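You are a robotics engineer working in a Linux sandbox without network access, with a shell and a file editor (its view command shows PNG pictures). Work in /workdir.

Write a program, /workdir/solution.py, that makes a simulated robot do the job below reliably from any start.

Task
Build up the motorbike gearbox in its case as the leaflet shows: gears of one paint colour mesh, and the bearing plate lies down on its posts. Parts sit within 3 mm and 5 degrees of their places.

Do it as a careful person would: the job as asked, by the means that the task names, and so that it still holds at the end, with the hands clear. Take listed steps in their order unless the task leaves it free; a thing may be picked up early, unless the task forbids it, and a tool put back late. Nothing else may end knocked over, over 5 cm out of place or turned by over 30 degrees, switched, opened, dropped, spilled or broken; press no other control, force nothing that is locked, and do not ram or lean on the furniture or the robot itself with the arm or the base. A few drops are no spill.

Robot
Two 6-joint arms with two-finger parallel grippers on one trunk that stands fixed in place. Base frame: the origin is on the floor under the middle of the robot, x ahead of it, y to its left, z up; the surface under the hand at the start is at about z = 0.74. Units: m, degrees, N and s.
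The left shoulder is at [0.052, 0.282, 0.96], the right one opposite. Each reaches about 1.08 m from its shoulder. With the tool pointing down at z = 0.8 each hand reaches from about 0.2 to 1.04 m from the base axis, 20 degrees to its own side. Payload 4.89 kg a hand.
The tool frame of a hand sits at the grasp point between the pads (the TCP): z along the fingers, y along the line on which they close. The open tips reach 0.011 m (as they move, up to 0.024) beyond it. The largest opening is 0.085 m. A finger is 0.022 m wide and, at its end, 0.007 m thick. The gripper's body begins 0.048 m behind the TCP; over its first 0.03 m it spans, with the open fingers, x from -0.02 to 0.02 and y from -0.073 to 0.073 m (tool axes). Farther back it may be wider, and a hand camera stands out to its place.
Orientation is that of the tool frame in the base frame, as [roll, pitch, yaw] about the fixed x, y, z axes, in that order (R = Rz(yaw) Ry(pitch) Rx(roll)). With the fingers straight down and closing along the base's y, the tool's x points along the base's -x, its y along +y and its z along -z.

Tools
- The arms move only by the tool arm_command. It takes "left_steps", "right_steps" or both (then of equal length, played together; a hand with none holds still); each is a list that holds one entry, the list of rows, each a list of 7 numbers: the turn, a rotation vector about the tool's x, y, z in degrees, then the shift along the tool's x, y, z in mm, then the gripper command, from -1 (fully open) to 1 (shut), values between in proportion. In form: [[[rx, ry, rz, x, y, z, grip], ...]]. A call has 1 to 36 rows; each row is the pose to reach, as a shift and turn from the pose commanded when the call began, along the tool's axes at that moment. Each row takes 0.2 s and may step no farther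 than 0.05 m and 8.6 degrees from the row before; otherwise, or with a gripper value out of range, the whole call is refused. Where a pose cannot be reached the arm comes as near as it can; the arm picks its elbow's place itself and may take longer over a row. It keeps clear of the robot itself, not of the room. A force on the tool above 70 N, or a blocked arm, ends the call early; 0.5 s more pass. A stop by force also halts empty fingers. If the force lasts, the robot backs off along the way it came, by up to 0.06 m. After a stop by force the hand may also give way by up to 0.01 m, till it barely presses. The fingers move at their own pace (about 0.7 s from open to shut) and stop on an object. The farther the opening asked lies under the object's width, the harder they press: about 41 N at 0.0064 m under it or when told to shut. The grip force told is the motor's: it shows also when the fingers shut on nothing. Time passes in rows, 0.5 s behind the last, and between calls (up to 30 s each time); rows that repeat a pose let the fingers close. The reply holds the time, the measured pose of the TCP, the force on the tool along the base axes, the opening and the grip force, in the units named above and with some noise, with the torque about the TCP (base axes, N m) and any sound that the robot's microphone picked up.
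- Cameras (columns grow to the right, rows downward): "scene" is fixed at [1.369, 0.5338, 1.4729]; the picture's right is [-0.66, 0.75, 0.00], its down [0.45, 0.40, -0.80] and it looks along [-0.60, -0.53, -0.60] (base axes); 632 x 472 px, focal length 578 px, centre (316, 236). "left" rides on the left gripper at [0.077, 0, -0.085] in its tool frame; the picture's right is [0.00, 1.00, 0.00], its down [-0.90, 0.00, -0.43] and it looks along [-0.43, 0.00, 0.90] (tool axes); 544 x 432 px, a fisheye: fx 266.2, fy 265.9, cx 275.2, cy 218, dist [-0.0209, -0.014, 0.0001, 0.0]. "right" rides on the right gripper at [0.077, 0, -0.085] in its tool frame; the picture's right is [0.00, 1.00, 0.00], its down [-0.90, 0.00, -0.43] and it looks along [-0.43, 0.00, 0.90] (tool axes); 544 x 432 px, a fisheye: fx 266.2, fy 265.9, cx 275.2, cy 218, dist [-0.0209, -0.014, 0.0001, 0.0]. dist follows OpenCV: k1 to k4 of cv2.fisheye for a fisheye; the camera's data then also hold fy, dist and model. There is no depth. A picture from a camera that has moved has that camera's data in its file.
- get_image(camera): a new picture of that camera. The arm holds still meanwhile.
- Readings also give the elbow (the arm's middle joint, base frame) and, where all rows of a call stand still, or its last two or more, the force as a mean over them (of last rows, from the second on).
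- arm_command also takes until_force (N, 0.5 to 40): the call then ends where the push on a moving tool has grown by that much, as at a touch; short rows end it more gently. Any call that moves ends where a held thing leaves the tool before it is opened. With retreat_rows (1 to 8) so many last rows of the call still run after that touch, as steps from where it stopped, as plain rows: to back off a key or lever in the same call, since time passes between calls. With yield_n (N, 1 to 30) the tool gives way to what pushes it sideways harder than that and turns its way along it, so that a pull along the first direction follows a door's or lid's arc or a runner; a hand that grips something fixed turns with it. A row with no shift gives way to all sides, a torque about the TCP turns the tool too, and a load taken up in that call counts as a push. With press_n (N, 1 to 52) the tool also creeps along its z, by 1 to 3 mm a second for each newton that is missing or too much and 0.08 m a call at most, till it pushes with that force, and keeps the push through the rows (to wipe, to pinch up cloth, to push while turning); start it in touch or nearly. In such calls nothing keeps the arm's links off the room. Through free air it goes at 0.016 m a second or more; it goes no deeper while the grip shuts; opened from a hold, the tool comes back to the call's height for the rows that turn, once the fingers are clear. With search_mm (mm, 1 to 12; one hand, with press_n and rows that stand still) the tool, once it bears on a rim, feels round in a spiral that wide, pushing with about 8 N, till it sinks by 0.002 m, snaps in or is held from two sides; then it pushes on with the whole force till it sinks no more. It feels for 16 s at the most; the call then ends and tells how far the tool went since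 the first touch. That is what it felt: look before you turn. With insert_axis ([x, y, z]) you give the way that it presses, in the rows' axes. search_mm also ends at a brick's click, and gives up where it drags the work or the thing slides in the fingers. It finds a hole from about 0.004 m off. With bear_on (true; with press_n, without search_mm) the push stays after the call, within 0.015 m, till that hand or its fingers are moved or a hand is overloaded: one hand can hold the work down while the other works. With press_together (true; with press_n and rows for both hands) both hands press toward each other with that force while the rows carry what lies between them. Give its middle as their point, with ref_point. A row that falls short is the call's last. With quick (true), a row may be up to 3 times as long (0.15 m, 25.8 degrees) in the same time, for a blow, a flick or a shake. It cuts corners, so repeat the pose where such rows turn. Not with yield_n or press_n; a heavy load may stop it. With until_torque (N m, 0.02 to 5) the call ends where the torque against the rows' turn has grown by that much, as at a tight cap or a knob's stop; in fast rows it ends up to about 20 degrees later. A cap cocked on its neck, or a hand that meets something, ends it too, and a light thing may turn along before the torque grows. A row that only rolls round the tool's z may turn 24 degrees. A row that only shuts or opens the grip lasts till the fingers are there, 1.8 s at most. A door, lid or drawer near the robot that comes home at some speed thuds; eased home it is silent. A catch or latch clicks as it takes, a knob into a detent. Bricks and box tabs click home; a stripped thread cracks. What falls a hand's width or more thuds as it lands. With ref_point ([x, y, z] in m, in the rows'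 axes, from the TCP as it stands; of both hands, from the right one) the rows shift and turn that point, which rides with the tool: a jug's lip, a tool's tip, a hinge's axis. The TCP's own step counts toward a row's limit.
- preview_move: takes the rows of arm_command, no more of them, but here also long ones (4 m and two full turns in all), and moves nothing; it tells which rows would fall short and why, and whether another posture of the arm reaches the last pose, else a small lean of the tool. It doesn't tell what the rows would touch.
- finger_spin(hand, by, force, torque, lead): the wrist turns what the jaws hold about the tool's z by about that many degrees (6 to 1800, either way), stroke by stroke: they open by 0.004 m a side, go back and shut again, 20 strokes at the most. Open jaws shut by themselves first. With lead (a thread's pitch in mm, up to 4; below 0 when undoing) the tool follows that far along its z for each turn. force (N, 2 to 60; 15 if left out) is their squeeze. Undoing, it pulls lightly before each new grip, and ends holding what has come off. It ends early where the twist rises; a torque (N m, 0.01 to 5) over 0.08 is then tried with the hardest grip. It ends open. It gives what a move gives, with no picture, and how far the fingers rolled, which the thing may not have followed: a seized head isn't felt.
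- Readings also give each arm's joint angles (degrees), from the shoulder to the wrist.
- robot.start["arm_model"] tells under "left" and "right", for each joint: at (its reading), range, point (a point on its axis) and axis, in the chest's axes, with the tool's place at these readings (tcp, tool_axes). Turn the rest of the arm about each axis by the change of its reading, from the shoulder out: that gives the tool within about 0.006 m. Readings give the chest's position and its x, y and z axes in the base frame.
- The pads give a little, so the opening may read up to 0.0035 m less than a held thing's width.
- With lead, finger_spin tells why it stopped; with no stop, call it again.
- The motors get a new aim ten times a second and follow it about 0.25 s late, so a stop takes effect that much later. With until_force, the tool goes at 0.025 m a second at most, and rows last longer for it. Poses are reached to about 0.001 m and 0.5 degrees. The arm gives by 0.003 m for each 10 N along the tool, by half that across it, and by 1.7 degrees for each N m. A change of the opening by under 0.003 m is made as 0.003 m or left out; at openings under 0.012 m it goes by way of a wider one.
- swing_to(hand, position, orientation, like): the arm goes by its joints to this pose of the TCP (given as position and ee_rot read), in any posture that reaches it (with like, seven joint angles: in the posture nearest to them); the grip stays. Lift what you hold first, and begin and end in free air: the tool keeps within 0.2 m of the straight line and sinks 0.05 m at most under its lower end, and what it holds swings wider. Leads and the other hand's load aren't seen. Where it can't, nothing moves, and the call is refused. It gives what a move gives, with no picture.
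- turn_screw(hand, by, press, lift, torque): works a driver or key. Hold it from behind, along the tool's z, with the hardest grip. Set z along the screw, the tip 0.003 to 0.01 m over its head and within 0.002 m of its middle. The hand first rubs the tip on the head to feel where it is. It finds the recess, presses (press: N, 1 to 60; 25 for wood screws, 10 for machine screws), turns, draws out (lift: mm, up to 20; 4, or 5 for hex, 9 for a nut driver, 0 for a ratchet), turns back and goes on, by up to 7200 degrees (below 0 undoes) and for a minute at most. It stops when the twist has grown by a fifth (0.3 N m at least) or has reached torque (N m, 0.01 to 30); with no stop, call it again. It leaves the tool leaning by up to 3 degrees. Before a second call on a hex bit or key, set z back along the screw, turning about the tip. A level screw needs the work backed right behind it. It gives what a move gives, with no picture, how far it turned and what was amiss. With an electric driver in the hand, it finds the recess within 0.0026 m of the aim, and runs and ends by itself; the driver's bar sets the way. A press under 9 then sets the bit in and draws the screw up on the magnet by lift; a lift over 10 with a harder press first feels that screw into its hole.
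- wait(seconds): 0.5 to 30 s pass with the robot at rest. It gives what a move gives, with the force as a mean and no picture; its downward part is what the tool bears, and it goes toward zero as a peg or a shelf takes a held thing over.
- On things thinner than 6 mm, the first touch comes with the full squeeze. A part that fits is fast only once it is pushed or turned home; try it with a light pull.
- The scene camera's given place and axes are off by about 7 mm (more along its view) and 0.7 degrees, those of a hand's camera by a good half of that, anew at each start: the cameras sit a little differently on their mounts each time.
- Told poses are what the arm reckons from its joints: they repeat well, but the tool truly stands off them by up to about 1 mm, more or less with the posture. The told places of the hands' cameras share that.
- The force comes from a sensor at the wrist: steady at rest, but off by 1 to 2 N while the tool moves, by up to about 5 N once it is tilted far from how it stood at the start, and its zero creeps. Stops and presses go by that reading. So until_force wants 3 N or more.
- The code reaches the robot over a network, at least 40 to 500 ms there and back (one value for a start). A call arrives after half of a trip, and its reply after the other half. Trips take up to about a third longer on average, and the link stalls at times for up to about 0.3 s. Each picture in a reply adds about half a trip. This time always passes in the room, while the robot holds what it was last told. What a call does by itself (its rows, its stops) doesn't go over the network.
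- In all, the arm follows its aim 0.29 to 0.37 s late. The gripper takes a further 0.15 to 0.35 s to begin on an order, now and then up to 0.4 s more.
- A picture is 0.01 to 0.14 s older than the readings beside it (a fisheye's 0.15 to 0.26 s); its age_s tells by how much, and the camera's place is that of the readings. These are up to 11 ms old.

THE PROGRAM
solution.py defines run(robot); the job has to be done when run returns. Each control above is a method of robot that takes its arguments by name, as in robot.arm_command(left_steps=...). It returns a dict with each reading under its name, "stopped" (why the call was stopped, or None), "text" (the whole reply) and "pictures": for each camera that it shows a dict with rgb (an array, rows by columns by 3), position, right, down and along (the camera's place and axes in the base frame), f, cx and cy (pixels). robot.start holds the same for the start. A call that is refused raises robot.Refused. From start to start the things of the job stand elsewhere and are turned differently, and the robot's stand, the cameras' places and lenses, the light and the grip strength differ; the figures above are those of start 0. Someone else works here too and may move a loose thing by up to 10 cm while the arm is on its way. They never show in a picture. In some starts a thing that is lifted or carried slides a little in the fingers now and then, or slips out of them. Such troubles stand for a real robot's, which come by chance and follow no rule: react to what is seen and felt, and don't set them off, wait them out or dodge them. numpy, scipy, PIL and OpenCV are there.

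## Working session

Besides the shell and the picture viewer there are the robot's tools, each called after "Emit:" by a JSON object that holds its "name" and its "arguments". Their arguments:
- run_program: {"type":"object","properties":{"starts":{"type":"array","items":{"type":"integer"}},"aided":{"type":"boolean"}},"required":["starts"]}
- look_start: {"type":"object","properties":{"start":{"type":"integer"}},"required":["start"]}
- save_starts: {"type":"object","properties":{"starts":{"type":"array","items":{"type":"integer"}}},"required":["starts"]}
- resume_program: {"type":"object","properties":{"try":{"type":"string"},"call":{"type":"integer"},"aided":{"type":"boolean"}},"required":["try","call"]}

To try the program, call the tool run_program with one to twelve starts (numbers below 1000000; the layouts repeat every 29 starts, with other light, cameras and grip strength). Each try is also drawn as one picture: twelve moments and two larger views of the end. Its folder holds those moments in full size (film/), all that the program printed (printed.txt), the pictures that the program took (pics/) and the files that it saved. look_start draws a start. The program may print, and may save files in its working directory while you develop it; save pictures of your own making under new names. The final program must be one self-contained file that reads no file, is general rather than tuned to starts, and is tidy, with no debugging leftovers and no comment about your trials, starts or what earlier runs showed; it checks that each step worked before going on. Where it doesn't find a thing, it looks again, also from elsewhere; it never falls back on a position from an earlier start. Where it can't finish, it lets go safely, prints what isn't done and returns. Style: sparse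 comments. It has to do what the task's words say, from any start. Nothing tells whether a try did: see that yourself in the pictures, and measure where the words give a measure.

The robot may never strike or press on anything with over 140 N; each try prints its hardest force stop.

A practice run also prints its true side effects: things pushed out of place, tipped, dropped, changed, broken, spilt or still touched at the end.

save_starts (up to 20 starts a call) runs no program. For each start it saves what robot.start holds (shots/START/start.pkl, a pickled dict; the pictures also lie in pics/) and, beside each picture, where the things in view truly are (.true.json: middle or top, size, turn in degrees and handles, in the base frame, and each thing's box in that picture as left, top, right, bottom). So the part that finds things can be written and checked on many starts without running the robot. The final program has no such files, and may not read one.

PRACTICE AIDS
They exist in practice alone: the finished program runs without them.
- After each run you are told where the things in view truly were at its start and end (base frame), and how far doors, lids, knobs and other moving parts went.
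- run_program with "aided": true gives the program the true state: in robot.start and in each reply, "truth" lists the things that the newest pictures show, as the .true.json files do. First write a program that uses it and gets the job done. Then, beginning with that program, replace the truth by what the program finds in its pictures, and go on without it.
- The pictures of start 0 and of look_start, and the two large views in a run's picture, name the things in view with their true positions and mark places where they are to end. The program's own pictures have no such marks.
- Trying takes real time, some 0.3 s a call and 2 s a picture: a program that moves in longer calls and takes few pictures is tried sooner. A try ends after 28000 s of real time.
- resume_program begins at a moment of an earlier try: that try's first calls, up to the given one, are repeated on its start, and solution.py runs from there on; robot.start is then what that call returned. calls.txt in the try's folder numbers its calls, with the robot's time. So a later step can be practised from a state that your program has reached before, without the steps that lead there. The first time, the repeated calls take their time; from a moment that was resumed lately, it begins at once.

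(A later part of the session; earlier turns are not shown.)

```bash
cd /workdir && ls && wc -l src/*.py && cat src/p1_view.py src/p2_arm.py
```

```text
ba1.py
cam.py
col.py
data.py
dev.py
exp_base.py
feas.py
hand.py
lay.pkl
lay.py
m0.pkl
mont.py
pics
runs
shots
side.py
solution.py
src
start0
sv.pkl
t1.py
t2.py
t3.py
t4.py
t5.py
truth.py
v
  172 src/p1_view.py
  155 src/p2_arm.py
  215 src/p3_chart.py
  205 src/p4_parts.py
   92 src/p5_room.py
   15 src/x_survey.py
  854 total
"""Builds up the motorbike gearbox in its case, in the order of the leaflet."""
import heapq

import cv2
import numpy as np
from scipy import ndimage
from scipy.optimize import least_squares, minimize
from scipy.spatial.transform import Rotation

MM = 1e-3
UP = np.array([0.0, 0.0, 1.0])
HANDS = ('left', 'right')
TABLE = 0.74

HOLE_ROW = np.array([-84.0, -52.0, -6.0, 35.0, 84.0]) * MM
HOLE_TOP = np.array([96.0, 31.5, 31.5, 31.5, 96.0]) * MM
HOLE_RADIUS = np.array([5.0, 6.0, 6.0, 6.0, 5.0]) * MM
BORE = 7 * MM
LEAFLET_HALF, LEAFLET_TOP, LEAFLET_HEEL = 0.21, np.array([-0.15, 0.0, 0.263]), np.array([-0.195, 0.0, 0.0])


def unit(v):
    return v / np.linalg.norm(v, axis=-1, keepdims=True)


def heading(angle):
    """Level unit vectors at these angles (degrees)."""
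    a = np.radians(angle)
    return np.stack([np.cos(a), np.sin(a), np.zeros_like(a)], -1)


def bearing(v):
    return np.degrees(np.arctan2(v[..., 1], v[..., 0]))


def wrap(angle, period=360.0):
    return (angle + period / 2) % period - period / 2


def at_height(p, z):
    return np.array([p[0], p[1], z])


def apart(p, q):
    """Level distance."""
    d = np.asarray(p)[..., :2] - np.asarray(q)[..., :2]
    return np.hypot(d[..., 0], d[..., 1])


def ramp(x, low, high):
    return np.clip((x - low) / (high - low), 0, 1)


def around(n):
    return heading(np.arange(n) * 360.0 / n)


class View:
    """A picture with its camera, and its colours measured against those of the bench."""

    def __init__(self, picture, tint=None):
        self.picture = picture
        self.fisheye = picture.get('model') == 'fisheye'
        self.focal = np.array([picture['f'], picture.get('fy', picture['f'])])
        self.middle = np.array([picture['cx'], picture['cy']])
        u, _, v = np.linalg.svd(np.array([picture[k] for k in ('right', 'down', 'along')]).T)
        self.told_axes, self.told_place = u @ v, np.array(picture['position'], float)
        self.remount(np.zeros(6))

        rgb = np.asarray(picture['rgb'], np.float32)
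        self.grey, (self.r, self.g, self.b) = rgb.mean(2), cv2.split(rgb)
        self.clear = self.free_of_fingers(rgb.shape[:2])
        log = np.log(cv2.GaussianBlur(rgb, (0, 0), 0.7) + 4)
        red, blue, light = log[..., 0] - log[..., 1], log[..., 2] - log[..., 1], log.mean(2)
        lit = (self.clear > 0) & (light > np.percentile(light, 90) - 0.8)
        self.tint, level = self.bench_colour(red[lit], blue[lit], light[lit], tint)
        red, blue, self.light = red - self.tint[0] + 0.14, blue - self.tint[1] - 0.26, light - level
        off = np.hypot((red - 0.135) / 0.075, (blue + 0.255) / 0.135)
        self.bench = ramp(off, 1.35, 0.85) * ramp(self.light, -1.25, -0.9)
        self.plain = ramp(np.hypot(red / 0.09, (blue + 0.01) / 0.13), 1.4, 0.8)
        self.paper = self.plain * ramp(self.light, -0.9, -0.4)
        self.green = ramp(red, -0.06, -0.16) * ramp(blue, 0.12, 0.02)
        self.yellow = ramp(blue, -0.42, -0.62) * ramp(abs(red - 0.2), 0.25, 0.15)
        self.red = ramp(red, 0.3, 0.7) * ramp(blue, -0.4, -0.2)
        self.blue = ramp(blue - red, 0.3, 0.7)
        self.steel = np.maximum(ramp(blue - red, -0.28, -0.13), ramp(self.light, -0.65, -1.1))
        self.steel *= ramp(red, -0.1, -0.04) * (1 - self.blue)

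    @staticmethod
    def bench_colour(red, blue, light, tint):
        """The bench is the warmest of the colours that fill much of the picture."""
        if tint is None:
            count, rs, bs = np.histogram2d(red, blue, (60, 60), ((-0.2, 0.4), (-0.8, 0.4)))
            count = ndimage.gaussian_filter(count, 1.5)
            peaks = np.argwhere((count == ndimage.maximum_filter(count, 7)) & (count > 0.15 * count.max()))
            tint = max(((rs[i], bs[j]) for i, j in peaks), key=lambda t: t[0] - t[1])
        level = np.median(light)
        for _ in range(2):
            near = (abs(red - tint[0]) < 0.06) & (abs(blue - tint[1]) < 0.11)
            if near.sum() > 2000:
                tint, level = (np.median(red[near]), np.median(blue[near])), np.median(light[near])
        return (float(tint[0]), float(tint[1])), float(level)

    def free_of_fingers(self, shape):
        mask = np.ones(shape, np.float32)
        if self.fisheye:
            mask[:] = 0
            cv2.circle(mask, (shape[1] // 2, shape[0] // 2), 262, 1.0, -1)
            half = np.array([(0, 432), (-272, 432), (-272, 330), (-205, 305), (-155, 298), (-118, 244),
                             (-74, 244), (-68, 290), (-76, 345), (-60, 356), (0, 356)])
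            for side in (1, -1):
                cv2.fillPoly(mask, [np.int32(half * (side, 1) + (shape[1] // 2, 0))], 0.0)
        return mask

    def remount(self, mount):
        """mount: the camera's shift (mm) and turn (degrees) from where it is told to be."""
        self.place = self.told_place + self.told_axes @ mount[:3] * MM
        self.axes = self.told_axes @ Rotation.from_rotvec(mount[3:], degrees=True).as_matrix()
        return self

    def bend(self, angle):
        k, a = self.picture['dist'], angle * angle
        return 1 + a * (k[0] + a * (k[1] + a * (k[2] + a * k[3])))

    def pixel(self, points):
        q = (np.asarray(points) - self.place) @ self.axes
        if self.fisheye:
            r = np.hypot(q[..., 0], q[..., 1]) + 1e-12
            angle = np.minimum(np.arctan2(r, q[..., 2]), 1.5)
            scale = angle * self.bend(angle) / r
        else:
            scale = 1 / np.maximum(q[..., 2], 1e-3)
        return q[..., :2] * scale[..., None] * self.focal + self.middle

    def ray(self, pixels):
        q = (np.asarray(pixels, float) - self.middle) / self.focal
        r = np.hypot(q[..., 0], q[..., 1]) + 1e-12
        angle = np.arctan(r)
        if self.fisheye:
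            for _ in range(8):
                angle = r / self.bend(angle)
        d = np.concatenate([q * (np.sin(angle) / r)[..., None], np.cos(angle)[..., None]], -1)
        return d @ self.axes.T

    def onto(self, pixels, z):
        d = self.ray(pixels)
        return self.place + d * ((z - self.place[2]) / d[..., 2])[..., None]

    def read(self, points, *layers):
        """The named layers where these points show; zero outside the picture."""
        uv = self.pixel(points).astype(np.float32)
        shape, count = uv.shape[:-1], uv.size // 2
        uv = np.resize(uv, (count // 1000 + 1, 1000, 2))
        values = [cv2.remap(np.asarray(getattr(self, name), np.float32), uv, None, cv2.INTER_LINEAR)
                  .ravel()[:count].reshape(shape) for name in layers]
        return values[0] if len(values) == 1 else values

    def colour(self, points):
        return np.stack(self.read(points, 'r', 'g', 'b'), -1)

    def grain(self, point):
        """The width of a pixel at a point."""
        return np.linalg.norm(point - self.place) / self.focal[0]

    def mask_leaflets(self, stands):
        ends = LEAFLET_HALF * heading([90, 90, -90, -90, 90])
        for stand in stands:
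            for depth in (LEAFLET_TOP, LEAFLET_HEEL):
                corners = turned(ends + np.outer([0, 1, 1, 0, 0], depth), stand[2]) + at_height(stand, TABLE)
                rim = np.linspace(corners[:-1], corners[1:], 30, axis=1).reshape(-1, 3)
                cv2.fillPoly(self.clear, [np.int32(self.pixel(rim))], 0.0)
        return self


class Trouble(Exception):
    pass


def make_pose(point, yaw, lean=0.0):
    """The fingers point down, then tip toward the yaw by the lean; they always close on a level line."""
    point, yaw, lean = np.asarray(point, float), np.asarray(yaw, float), np.asarray(lean, float)
    return np.stack(np.broadcast_arrays(point[..., 0], point[..., 1], point[..., 2], yaw, lean), -1)


def tool_axes(pose):
    lean = np.radians(pose[..., 4:5])
    y = heading(pose[..., 3] + 90)
    z = heading(pose[..., 3]) * np.sin(lean) - UP * np.cos(lean)
    return np.stack([np.cross(y, z), y, z], -1)


def shifted(pose, shift):
    moved = np.array(pose, float)
    moved[..., :3] += shift
    return moved


def backed(pose, distance):
    return shifted(pose, -distance * tool_axes(pose)[..., 2])


def between(start, goal, step, turn):
    change = goal - start
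    count = int(max(np.linalg.norm(change[:3]) / step, np.hypot(*change[3:]) / turn)) + 1
    return start + change * np.arange(1, count + 1)[:, None] / count


def tip_reach(gap):
    """How far the finger tips reach beyond the TCP at this opening."""
    return np.sqrt(0.0572 ** 2 - ((gap - 0.012) / 2) ** 2) - 0.033


def hand_balls(gap):
    """The gripper as balls (x, y, z, radius) in the tool frame; the first 24 are the pads."""
    half, tip = gap / 2 / MM, tip_reach(gap) / MM
    pairs = [(x, half + 6, tip - z, 6) for x in (-6, 0, 6) for z in (5, 14, 23, 32)]
    pairs += [(x, half + y, tip - z, 11) for x in (-8, 8) for y, z in ((13, 44), (21, 58), (20, 74))]
    pairs += [(x, 47 + half * 0.28, z, 15) for x in (-6, 6) for z in (-62, -82)]
    pairs += [(0, 16, -68, 21), (0, 22, -96, 26), (54, 8, -112, 16), (83, 9, -100, 22), (-42, 9, -102, 20)]
    return np.array([(x, side * y, z, r) for x, y, z, r in pairs for side in (1, -1)]) * MM


class Hand:
    """One arm: its readings, its shape in a given pose, and its plain moves."""

    def __init__(self, robot, name, readings):
        self.robot, self.name, self.readings = robot, name, readings
        self.side = 1 if name == 'left' else -1
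        self.base = np.add(readings['chest position'], robot.start['arm_model'][name]['point'][0])
        self.rest = make_pose((0.42, 0.56 * self.side, TABLE + 0.4), 0)
        self.grip, self.mount, self.tint = -1.0, np.zeros(6), None

    def reading(self, key):
        return np.array(self.readings[f'{self.name}_{key}'], float)

    @property
    def position(self):
        return self.reading('position')

    @property
    def axes(self):
        return Rotation.from_euler('xyz', self.reading('ee_rot'), degrees=True).as_matrix()

    @property
    def gap(self):
        return float(self.reading('finger_gap'))

    @property
    def pose(self):
        _, y, z = self.axes.T
        yaw = bearing(y) - 90
        return self.unwound(make_pose(self.position, yaw, np.degrees(np.arctan2(z @ heading(yaw), -z[2]))))

    def swing(self, wrist):
        """The bearing of the plane in which the arm folds."""
        offset = np.arcsin(0.134 / np.maximum(apart(wrist, self.base), 0.135))
        return bearing(wrist - self.base) + self.side * np.degrees(offset)

    def unwound(self, pose):
        """The same pose, its yaw counted the way that the wrist can turn."""
        pose, swing = np.array(pose, float), self.swing(backed(pose, 0.242)[..., :3])
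        pose[..., 3] = swing + wrap(pose[..., 3] - swing)
        return pose

    def shape(self, poses):
        """Whether the poses can be reached, and the arm in them as balls (centres, radii)."""
        x, _, z = np.moveaxis(tool_axes(poses), -1, 0)
        wrist = poses[:, :3] - 0.242 * z
        swing = self.swing(wrist)
        out, across = heading(swing), heading(swing + 90)
        inward, link = -self.side * across, unit(np.cross(z, across))
        knuckle = wrist - 0.1 * link - 0.134 * inward
        ahead, above = ((knuckle - self.base) * out).sum(1), knuckle[:, 2] - self.base[2]
        span = np.hypot(ahead, above)
        rise = np.arctan2(above, ahead) + np.arccos(np.minimum((0.425 ** 2 + span ** 2 - 0.392 ** 2) / (0.85 * span), 1))
        elbow = self.base + 0.425 * (out * np.cos(rise)[:, None] + UP * np.sin(rise)[:, None])
        roll = np.degrees(np.arctan2((np.cross(link, x) * z).sum(1), -(x * link).sum(1)))
        tilt = np.degrees(np.arctan2((z * out).sum(1), -z[:, 2]))
        reached = ((span < 0.812) & (span > 0.22) & (abs(wrap(roll - poses[:, 3] + swing) + poses[:, 3] - swing) < 168)
                   & (abs((z * across).sum(1)) < 0.93) & (tilt > -55) & (wrist[:, 0] > 0.26))
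        balls = [(self.base + (elbow - self.base) * t + 0.138 * inward, 0.05) for t in np.linspace(0.45, 1, 8)]
        balls += [(elbow + t * inward, 0.058) for t in (0.02, 0.06, 0.1, 0.15)]
        balls += [(elbow + (knuckle - elbow) * t + 0.007 * inward, 0.041) for t in np.linspace(0.1, 1, 12)]
        balls += [(knuckle + t * inward, 0.043) for t in (-0.015, 0.045, 0.09, 0.14)]
        balls += [(wrist - 0.05 * link, 0.041)] + [(wrist + t * z, 0.041) for t in (-0.025, 0.02, 0.06, 0.1)]
        return reached, np.stack([p for p, _ in balls], 1), np.array([r for _, r in balls])

    def send(self, rows, **options):
        reply = self.robot.arm_command(**{f'{self.name}_steps': [rows]}, **options)
        self.readings.update(reply)
        return reply['stopped']

    def follow(self, poses, **options):
        """Runs through poses that lie a row apart; tells why it was stopped, if it was."""
        for first in range(0, len(poses), 22):
            part, axes = np.array(poses[first:first + 22]), self.axes
            turns = Rotation.from_matrix(axes.T @ tool_axes(part)).as_rotvec(degrees=True)
            shifts = (part[:, :3] - self.position) @ axes / MM
            stopped = self.send(np.c_[turns, shifts, np.full(len(part), self.grip)].tolist(), **options)
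            if stopped:
                return stopped
        return None

    def move(self, *goals, step=0.04):
        """Straight lines through free air, with a halt at each goal."""
        poses, start = [], self.pose
        for goal in goals:
            poses += [*between(start, goal, step, 7.0), goal, goal]
            start = goal
        stopped = self.follow(poses[:-1])
        if stopped or np.linalg.norm(self.position - start[:3]) > 0.008:
            raise Trouble(f'the {self.name} arm fell short of its aim ({stopped or "out of reach"})')

    def settle(self, goal, tolerance=0.3 * MM):
        for _ in range(4):
            pose = self.pose
            if np.linalg.norm(pose[:3] - goal[:3]) < tolerance and abs(pose[3:] - goal[3:]).max() < 0.25:
                break
            self.move(goal)

    def set_gap(self, gap):
        self.grip = float(np.clip(1 - gap / 0.0425, -1, 1))
        self.send([[0.0] * 6 + [self.grip]])

    def look(self):
        view = View(self.robot.get_image(camera=self.name)['pictures'][self.name], self.tint)
        return view.remount(self.mount)
```

```bash
cd /workdir && cat src/p3_chart.py src/p4_parts.py
```

```text
class Chart:
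    """A grid on the bench, onto which several pictures are laid at chosen heights."""

    def __init__(self, views, low, high, step):
        self.views, self.step, self.known = views, step, {}
        x, y = np.meshgrid(*(np.arange(low[k], high[k], step) for k in (0, 1)), indexing='ij')
        self.points = np.float32(np.stack([x, y, np.full_like(x, TABLE)], -1))

    def stack(self, height, *layers):
        """For 'clear' and each layer, its values by picture and cell."""
        seen = np.array([view.read(self.points + height * UP, 'clear', *layers) for view in self.views])
        seen[:, 1:] *= seen[:, :1]
        return seen.swapaxes(0, 1)

    def mean(self, height, *layers):
        if (height, layers) not in self.known:
            points = self.points + height * UP
            sums = np.zeros((len(layers) + 1, *points.shape[:2]))
            for view in self.views:
                clear, *values = view.read(points, 'clear', *layers)
                weight = clear / ((points - view.place) ** 2).sum(-1) ** 2
                sums += [weight] + [weight * value for value in values]
            self.known[height, layers] = sums[1:] / (sums[0] + 0.3)
        return self.known[height, layers]

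    def sweep(self, terms, angles=(0,)):
        """Best score of a turning pattern, and its turn. terms: (map, points of the pattern, weight)."""
        reach = int(max(apart(points, (0, 0)).max() for _, points, _ in terms) / self.step) + 2
        best, turn = np.full(self.points.shape[:2], -9.0), np.zeros(self.points.shape[:2])
        for angle in angles:
            score = 0
            for values, points, weight in terms:
                cells = np.int32(np.round(turned(points, angle)[:, :2] / self.step)) + reach
                kernel = np.zeros((2 * reach + 1,) * 2, np.float32)
                np.add.at(kernel, tuple(cells.T), weight / len(points))
                score = score + cv2.filter2D(np.float32(values), -1, kernel, borderType=cv2.BORDER_CONSTANT)
            turn[score > best] = angle
            best = np.maximum(best, score)
        return best, turn

    def peaks(self, score, turn, least, spacing):
        """(score, place, turn) of the local bests, the best first."""
        size = int(spacing / self.step) * 2 + 1
        cells = map(tuple, np.argwhere((score > least) & (score == ndimage.maximum_filter(score, size))))
        return sorted(((score[c], np.float64(self.points[c]), turn[c]) for c in cells), key=lambda p: -p[0])


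def patch(xs, ys, zs=0.0):
    return np.stack(np.meshgrid(xs, ys, zs), -1).reshape(-1, 3)


def turned(points, angle):
    return points @ np.array([heading(angle), heading(angle + 90), UP])


def climb(score, start, steps):
    """The nearest best of a score, sought in steps of about this size."""
    simplex = np.vstack([np.zeros(len(steps)), np.eye(len(steps))])
    found = minimize(lambda x: -score(start + x * steps), simplex[0], method='Nelder-Mead',
                     options={'initial_simplex': simplex, 'xatol': 0.03, 'fatol': 1e-3})
    return start + found.x * steps, -found.fun


def leaflet_fit(views, stand, inset):
    """How well the edges of a leaflet's stand (x, y, facing) show as paper against the bench."""
    t, edges = np.linspace(0.05, 0.95, 12)[:, None], []
    for side in heading([90, -90]):
        end = LEAFLET_HALF * side
        edges += [(end + t * LEAFLET_TOP, side), (end + t * LEAFLET_HEEL, side), (end * t, heading(0)),
                  (end * t + LEAFLET_TOP, unit(LEAFLET_TOP)), (end * t + LEAFLET_HEEL, heading(180))]
    inner, outer = (turned(np.vstack([p + way * inset * out for p, out in edges]), stand[2]) + at_height(stand, TABLE)
                    for way in (-1, 1))
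    shown = sum(np.prod(v.read(inner, 'paper', 'clear') + v.read(outer, 'bench', 'clear'), 0) for v in views)
    return np.sqrt(shown + 0.1).mean() - np.sqrt(0.1)


def find_leaflets(views, work):
    """The leaflets on their stands, which face the work."""
    chart = Chart(views, (0.1, -1.15), (1.4, 1.15), 0.01)
    across, depth, terms = np.arange(-0.2, 0.201, 0.01), np.arange(-0.18, 0, 0.01), []
    for height in (0.0, 0.08, 0.16, 0.24):
        clear, bench, paper = chart.stack(height, 'bench', 'paper')
        free, x = bench.max(0), height * LEAFLET_TOP[0] / LEAFLET_TOP[2]
        solid = paper.sum(0) / (clear.sum(0) + 0.2) - free
        if height:
            terms += [(solid, patch([x], across), 0.25), (free, patch([x + 0.02], across), 0.1)]
        else:
            terms += [(solid, patch(depth, [-0.2, 0.2]), 0.5), (solid, patch([-0.185, -0.01], across), 0.5),
                      (free, patch(depth, [-0.225, 0.225]), 0.5), (free, patch([-0.21, 0.015], across), 0.5)]
    stands = []
    for _, place, facing in chart.peaks(*chart.sweep(terms, np.arange(-180, 180, 3)), 1.45, 0.12):
        stand = np.array([*place[:2], facing])
        if (work - place) @ heading(facing) < LEAFLET_HEEL[0] / 2:
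            stand += (*turned(LEAFLET_HEEL, facing)[:2], 180)
        if all(apart(stand, other) > 0.38 for other in stands):
            for inset in (0.012, 0.003):
                stand, fit = climb(lambda s: leaflet_fit(views, s, inset), stand, np.array([1, 1, 200]) * inset)
            if fit > 0.3:
                stands.append(stand)
    return stands


def hole_map(view, centre, radius, reach, step=0.5 * MM):
    """How much each place within reach looks like a dark hole in a level face, and the places' offsets."""
    cells, rim = int(reach / step), int((radius + 2 * MM) / step)
    line = np.arange(-cells - rim, cells + rim + 1) * step
    offsets = patch(line, line).reshape(len(line), len(line), 3)
    distance = apart(offsets[cells:-cells, cells:-cells], (0, 0))
    pattern, mask = np.float32(np.clip((distance - radius) / MM, -1, 1)), np.float32(distance < radius + 2 * MM)
    match = cv2.matchTemplate(view.read(centre + offsets, 'grey'), pattern, cv2.TM_CCOEFF_NORMED, mask=mask)
    offsets = offsets[rim:-rim, rim:-rim]
    return np.clip(np.nan_to_num(match), 0, 1) * view.read(centre + offsets, 'clear'), offsets


def trace_ring(view, centre, radius, face=1, band=1.6 * MM):
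    """Follows the round edge of a level face that lies outside (1) or inside (-1) it: centre, radius, scatter."""
    spokes, t = around(48), np.arange(-band, band * 1.01, band / 16)
    basis, weight = np.c_[spokes[:, :2], np.ones(48)], np.ones(48)
    for _ in range(3):
        points = centre + spokes[:, None] * (radius + face * t)[:, None]
        colour, clear = view.colour(points), view.read(points, 'clear').min(1) + 1e-3
        unlike = np.linalg.norm(colour - np.median(colour[:, -5:], (0, 1)), axis=-1)
        fall = -ndimage.gaussian_filter1d(unlike, 3, order=1, mode='nearest')
        fall = np.maximum(fall - 0.5 * fall.max(1, keepdims=True), 0) + 1e-9
        edge = face * (fall * t).sum(1) / fall.sum(1)
        for _ in range(5):
            fit = np.linalg.lstsq(basis * (weight * clear)[:, None], edge * weight * clear, rcond=None)[0]
            miss = edge - basis @ fit
            weight = 1 / np.hypot(1, miss / (0.15 * MM))
        centre, radius = centre + (fit[0], fit[1], 0), radius + fit[2]
    return centre, radius, np.median(abs(miss)) + (clear.mean() < 0.6)


def find_hole(view, centre, radius, reach):
    match, offsets = hole_map(view, centre, radius, reach)
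    best = np.unravel_index(match.argmax(), match.shape)
    if match[best] > 0.7:
        centre, found, scatter = trace_ring(view, centre + offsets[best], radius)
        if scatter < 0.22 * MM and abs(found - radius) < 1.2 * MM:
            return centre
    return None


class Case:
    """The case, by its five holes: post, drum's bearing, input bearing, output bearing, post."""

    def __init__(self, middle, angle):
        self.middle, self.angle = at_height(middle, TABLE), angle
        self.holes = self.place(np.c_[HOLE_ROW, np.zeros(5), HOLE_TOP])

    def place(self, points):
        return self.middle + turned(np.array(points), self.angle)

    def local(self, points):
        return turned(points - self.middle, -self.angle)

    def holds(self, point):
        return (abs(self.local(point)[:2]) < (0.094, 0.047)).all()

    def carries(self, point):
        return (abs(self.local(point)[:2]) < (0.112, 0.07)).all()

    def match(self, view, reach):
        """How well the holes show together in a picture, and how far from where they should."""
        maps = [hole_map(view, hole, radius, reach) for hole, radius in zip(self.holes, HOLE_RADIUS)]
        match = sum(cv2.blur(ndimage.maximum_filter(m, 9), (5, 5)) ** 2 for m, _ in maps)
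        best = np.unravel_index(match.argmax(), match.shape)
        return match[best], maps[0][1][best]


def find_case(views):
    chart = Chart(views, (0.25, -0.7), (1.2, 0.7), 0.004)
    green, grey, free = *chart.mean(0.006, 'green'), *chart.mean(0.02, 'plain'), chart.stack(0, 'bench')[1].max(0)
    along, across = np.arange(-0.096, 0.097, 0.004), np.arange(-0.04, 0.041, 0.004)
    terms = [(green, patch(along, [-0.057, -0.053, 0.053, 0.057]), 1.0), (grey, patch(along[1:-1], across), 0.5),
             (free, np.r_[patch(along, [-0.068, 0.068]), patch([-0.108, 0.108], across)], 0.5),
             (free, np.r_[patch(along, [-0.052, 0.052]), patch([-0.092, 0.092], across)], -0.5)]
    found = []
    for _, place, angle in chart.peaks(*chart.sweep(terms, np.arange(0, 180, 2)), 0.8, 0.1)[:2]:
        for case in (Case(place, angle), Case(place, angle + 180)):
            matches, shifts = zip(*sorted((case.match(view, 0.028) for view in views), key=lambda m: -m[0])[:3])
            found.append((np.mean(matches), Case(place + np.median(shifts, 0), case.angle)))
    match, case = max(found, key=lambda f: f[0], default=(0, None))
    return case if match > 2.6 else None


def calibrate(views, case, mount):
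    """Finds one camera's mount together with the case, from the holes as that camera shows them."""
    state, count = np.r_[mount, case.middle[:2] / MM, case.angle, 0], 0
    leeway = np.array([4, 4, 4, 0.5, 0.5, 0.5, 1e4, 1e4, 1e4, 0.5])

    def holes(state):
        for view in views:
            view.remount(state[:6])
        return Case(state[6:8] * MM, state[8]).holes + state[9] * MM * UP

    def misses(state):
        where = holes(state)
        off = [(view.pixel(where[k]) - pixel) / 0.3 for view, k, pixel in seen]
        return np.concatenate(off + [state / leeway])

    for reach in (0.014, 0.004):
        where, seen = holes(state), []
        for view in views:
            match, shift = Case(state[6:8] * MM, state[8]).match(view, reach)
            for k in range(5 if match > 1.8 else 0):
                centre = find_hole(view, where[k] + shift, HOLE_RADIUS[k], 0.003)
                if centre is not None and unit(view.place - centre)[2] > 0.7:
                    seen.append((view, k, view.pixel(centre)))
        fit = least_squares(misses, state, loss='soft_l1')
        state, count = fit.x, int((abs(fit.fun[:-10]) < 3).sum()) // 2
    holes(state)
    return state[:6], Case(state[6:8] * MM, state[8]), count


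def best_views(views, points):
    """The nearest of the pictures that show these points, and not from too low."""
    middle = points.mean(0)
    views = [v for v in views if v.read(points, 'clear').mean() > 0.9 and unit(v.place - middle)[2] > 0.45]
    views.sort(key=lambda v: v.grain(middle))
    return [v for v in views[:5] if v.grain(middle) < 1.5 * views[0].grain(middle)]


class Part:
    """A loose part. Its axis points from its foot to its head; hole and seat tell where the foot goes."""

    def __init__(self, name, hole, seat, width, height):
        self.name, self.hole = name, hole
        self.seat, self.width, self.height = TABLE + seat * MM, width * MM, height * MM
        self.centre, self.axis, self.fitted = None, UP, False

    def sightings(self, chart, case, vacant):
        """(likeness, centre, axis) of all that looks like this part in a vacant place, the best first."""
        found = [self.examine(chart.views, *guess) for guess in self.guesses(chart, case, vacant) if vacant(guess[0])]
        return sorted((f for f in found if f[0] > LEAST), key=lambda f: -f[0])


LEAST = 0.05
class Ring(Part):
    """A gear or a collar, known by its colour, how far out that reaches, and its teeth."""

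    def __init__(self, name, hole, seat, width, height, paint, painted, teeth):
        super().__init__(name, hole, seat, width, height)
        self.paint, self.painted, self.teeth = paint, painted * MM, teeth

    def guesses(self, chart, case, vacant):
        paint, bench = chart.mean(0.012, self.paint, 'bench')
        terms = [(paint, around(36) * (self.painted - 2 * MM), 1.0), (paint, around(36) * (self.painted + 3 * MM), -0.7),
                 (bench, around(36) * (self.width / 2 + 8 * MM), 0.3)]
        return [(place + self.height / 2 * UP, UP) for _, place, _ in chart.peaks(*chart.sweep(terms), 0.55, 0.012)[:6]]

    def toothing(self, view, top):
        """The waves round the pitch circle: those of the teeth, and the strongest other count's."""
        ring = view.read(top + around(256) * (max(self.width, 0.034) / 2 - 1.6 * MM), 'light')
        waves = np.fft.rfft(ring) / 128
        return waves[self.teeth], np.delete(abs(waves), self.teeth)[12:40].max()

    def examine(self, views, centre, axis):
        top, spokes = centre + self.height / 2 * UP, around(36)
        views = best_views(views, top + spokes * self.width / 2)
        if not views:
            return 0, centre, axis
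        matches, offsets = zip(*(hole_map(v, top, BORE, 5 * MM) for v in views))
        top = top + offsets[0].reshape(-1, 3)[sum(matches).argmax()]
        bores = [trace_ring(v, top, BORE) for v in views]
        top = np.median([c for c, radius, scatter in bores if abs(radius - BORE) < MM and scatter < 0.3 * MM] or [top], 0)
        radii = np.arange(8 * MM, self.width / 2 + 8 * MM, 0.25 * MM)
        layers = np.array([v.read(top + spokes[:, None] * radii[:, None], self.paint, 'bench', 'green', 'light') for v in views])
        paint, bench, green, light = layers.mean((0, 2))
        edge = np.argmax(np.append(paint[4:-1] < 0.5 * paint[:8].max(), True)) + 4
        excess = radii[edge] - self.painted
        if self.paint == 'blue' and bench[-1] > 0.9:
            excess = (excess + radii[np.argmax(bench > 0.5)] - self.width / 2) / 2
        likeness = np.exp(-(excess / (1.3 * MM + 0.03 * self.painted)) ** 2) * ramp(bench[-1] + green[-1], 0.15, 0.5)
        likeness *= ramp(paint[max(edge - 12, 2)] - paint[min(edge + 16, len(radii) - 1)], 0.35, 0.65)
        if views[0].grain(top) < 0.8 * MM:
            own, other = np.mean([np.abs(self.toothing(v, top)) for v in views], 0)
            likeness *= ramp(own / other, 0.7, 1.2) if self.teeth else ramp(other, 0.09, 0.06)
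        elif self.paint == 'yellow':
            likeness *= ramp((light[4] - light[-1] + 0.15) * (1 if self.teeth else -1), -0.35, 0.1)
        return likeness, top - self.height / 2 * UP, UP


class Rod(Part):
    """A shaft, the drum or a dowel: round steps (length, width), known by their outline and shade."""

    def __init__(self, name, hole, seat, steps, width, shade):
        super().__init__(name, hole, seat, width, sum(length for length, _ in steps))
        self.levels = np.cumsum([0] + [length for length, _ in steps]) * MM - self.height / 2
        self.radii, self.shade = np.array([0] + [across / 2 for _, across in steps] + [0]) * MM, shade

    def guesses(self, chart, case, vacant):
        tip, both, standing, lying = self.radii[1], np.array([-1, 1]), [], []
        ground = ndimage.uniform_filter(chart.mean(0.012, 'plain', 'bench')[1], int(0.06 / chart.step)) > 0.15
        steel, = chart.mean(0.099 if self.height > 0.05 else 0.026, 'steel')
        score, turn = chart.sweep([(steel, around(12) * tip / 2, 1), (steel, around(36) * (tip + 5 * MM), -1)])
        for _, place, _ in chart.peaks(score * ground, turn, 0.15, 0.008)[:50]:
            floors = [6 * MM] if 'shaft' in self.name else [0, 6 * MM] if case.carries(place) else [0]
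            standing += [(place + (self.height / 2 + floor) * UP, UP) for floor in floors]
        steel, = chart.mean(0.015 if self.width > 0.02 else 0.006, 'steel')
        along = np.outer(both, self.height / 2 - np.arange(3, 13) * MM).ravel()
        score, turn = chart.sweep([(steel, patch(along, both * tip / 2), 1), (steel, patch(along, both * (tip + 4 * MM)), -0.7),
                                   (steel, patch(both * (self.height / 2 + 4 * MM), 0), -0.3)], np.arange(0, 180, 5))
        for _, place, angle in chart.peaks(score * ground, turn, 0.4, 0.012)[:25]:
            lying.append((place + self.radii[1:-1].max() * UP, heading(angle)))
        guesses = []
        for group, count in ((standing, 6), (lying, 2)):
            group = [g for g in group if vacant(g[0])][:4 * count]
            guesses += sorted(group, key=lambda g: -self.likeness(chart.views, *g, 2 * MM))[:count]
        return guesses + [(centre, -axis) for centre, axis in guesses if not axis[2] and len(self.levels) > 2]

    def line(self, centre, axis, start, end):
        return centre + np.outer(np.linspace(start, end, 13) * self.height, axis)

    def likeness(self, views, centre, axis, play=0.0):
        views = best_views(views, self.line(centre, axis, -0.5, 0.5))
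        if not views:
            return 0
        shifts = patch([-play, 0, play], [-play, 0, play])
        strength = np.mean([edge_strength(v, *self.outline(v, centre, axis), shifts) for v in views], 0).max()
        ends = [self.height / 2] if axis[2] else [self.height / 2 - 7 * MM, 7 * MM - self.height / 2]
        steel = min(np.mean([v.read(centre + end * axis + around(8) * 2.5 * MM, 'steel') for v in views]) for end in ends)
        shade = np.median([v.read(self.line(centre, axis, -0.3, 0.3), 'light') for v in views]) - 0.4 * (1 - axis[2])
        if not play: self.dbg.append((centre, strength, steel, shade))
        return strength * ramp(steel, 0.15, 0.6) * np.interp(shade, self.shade, (0, 1, 1, 0))
    dbg=[]

    def outline(self, view, centre, axis):
        """Points of the outline as this camera sees it, and the way out at each."""
        sight = centre - view.place
        side = unit(np.cross(axis, sight) + 1e-9)
        away, arc, rows = np.cross(side, axis), heading(np.linspace(20, 160, 7))[:, :2], []
        for k, level in enumerate(self.levels):
            radius, end = self.radii[k:k + 2].max(), np.sign(self.radii[k] - self.radii[k + 1]) * axis
            if abs(self.radii[k] - self.radii[k + 1]) > 2 * MM:
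                far = away * -np.sign((sight + level * axis) @ end)
                rows += [(level * axis + radius * out, np.cross(axis, out), out + end) for out in arc @ (side, far)]
            if k:
                back = min(self.radii[k] / (sight @ away), 0.7)
                flanks = [way * np.sqrt(1 - back ** 2) * side - back * away for way in (1, -1)]
                count = int(np.sqrt((level - self.levels[k - 1]) / MM)) + 2
                rows += [(t * axis + self.radii[k] * out, axis, out)
                         for t in np.linspace(self.levels[k - 1], level, count)[1:-1] for out in flanks]
        points, along, out = np.array(rows).swapaxes(0, 1)
        normal = unit(np.cross(along, points + sight))
        return centre + points, normal * np.sign((normal * out).sum(1, keepdims=True))

    def align(self, views, centre, axis, ways, reach, swivel):
        """Shifts it along two ways, and swivels it between them, till its outline lies on the pictures' edges."""
        grid = patch(np.linspace(-1, 1, 9), np.linspace(-1, 1, 9))[:, :2] @ ways
        for scale in (1, 0.35, 0.12):
            trials = []
            for angle in np.unique(np.linspace(-1, 1, 7) * swivel * scale):
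                trial, shifts = Rotation.from_rotvec(np.cross(*ways) * angle, degrees=True).apply(axis), grid * reach * scale
                edge = np.mean([edge_strength(v, *self.outline(v, centre, trial), shifts) for v in views], 0)
                trials.append((edge.max(), centre + shifts[edge.argmax()], trial))
            strength, centre, axis = max(trials, key=lambda t: t[0])
        return strength, centre, axis

    def examine(self, views, centre, axis):
        views = best_views(views, self.line(centre, axis, -0.5, 0.5))
        if views:
            _, centre, axis = self.align(views, centre, axis, heading([0, 90]), 4 * MM, 0 if axis[2] else 8)
        return self.likeness(views, centre, axis), centre, axis


def edge_strength(view, points, out, shifts):
    """For each shift of an outline, how much the colours on its two sides differ (0 to 1)."""
    insets = np.array([0.6, 1.6])[:, None, None, None] * max(view.grain(points[0]), 0.8 * MM)
    points = points + shifts[:, None]
    inner, outer = np.log(view.colour(np.array([points - insets * out, points + insets * out])) + 12)
    clear = view.read(points[len(shifts) // 2], 'clear')
    return (np.tanh(np.linalg.norm(inner - outer, axis=-1) / 0.6) * clear).mean(0).sum(1) / (clear.sum() + 0.1)


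class Plate(Part):
    """The bearing plate; its axis runs along the row of its holes."""

    def holes(self, centre, axis):
        return centre + np.outer(HOLE_ROW, axis) + self.height / 2 * UP

    def guesses(self, chart, case, vacant):
        plain, bench = chart.mean(0.012, 'plain', 'bench')
        along, across = np.linspace(-0.09, 0.09, 30), np.linspace(-0.015, 0.015, 6)
        terms = [(plain, patch(along, [-0.016, 0.016]), 0.3), (bench, patch(along, [-0.026, 0.026]), 0.3),
                 (plain, patch([-0.093, 0.093], across), 0.2), (bench, patch([-0.101, 0.101], across), 0.2)]
        peaks = chart.peaks(*chart.sweep(terms, np.arange(0, 180, 3)), 0.6, 0.05)[:3]
        return [(place + self.height / 2 * UP, way * heading(angle)) for _, place, angle in peaks for way in (1, -1)]

    def examine(self, views, centre, axis, reach=6 * MM):
        rows, places = [], []
        for row, hole, radius in zip(HOLE_ROW, self.holes(centre, axis), HOLE_RADIUS):
            found = [find_hole(v, hole, radius, reach) for v in best_views(views, hole + around(8) * radius)]
            found = [f for f in found if f is not None]
            if found:
                rows.append(row)
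                places.append(np.median(found, 0))
        if len(rows) < 3:
            return 0, centre, axis
        axis = unit(np.polyfit(rows, places, 1)[0] * (1, 1, 0))
        middles = np.array(places) - np.outer(rows, axis)
        scatter = apart(middles, middles.mean(0)).max()
        return len(rows) / 5 * ramp(scatter, 3 * MM, MM), at_height(middles.mean(0), centre[2]), axis


def parts_in_order():
    shaft = [(20, 11), (3, 19), (58, 13.4), (17, 11)]
    parts = [Rod('input shaft', 2, 12, shaft, 13.4, (-1.25, -1.0, 0.2, 0.4)),
             Rod('output shaft', 3, 12, shaft, 13.4, (-4, -3, -1.2, -0.95))]
    pairs = [('white', 'plain', (3, 59, 28.3, 35), (2, 28, 13.0, 15)), ('yellow', 'yellow', (3, 54, 20.5, 31), (2, 34, 12.5, 19)),
             ('red', 'red', (3, 49, 17.5, 28), (2, 39, 13.7, 22)), ('blue', 'blue', (2, 45.5, 16.9, 26), (3, 42, 15.3, 24))]
    for level, (colour, paint, *gears) in enumerate(pairs):
        parts += [Ring(f'{colour} {"input" if hole == 2 else "output"} gear', hole, 37 + 12 * level, width, 12, paint, painted, teeth)
                  for hole, width, painted, teeth in gears]
    parts += [Ring('thrust collar', hole, 85, 24, 10, 'yellow', 11.8, 0) for hole in (2, 3)]
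    parts += [Rod('case dowel', hole, 82, [(26, 9.5)], 9.5, (-4, -3, -0.85, -0.6)) for hole in (0, 4)]
    parts += [Rod('selector drum', 1, 12, [(22, 11), (60, 29.5), (16, 11)], 29.5, (-1.8, -1.4, 0.1, 0.4))]
    return parts + [Plate('bearing plate', None, 96, 40, 10)]
```

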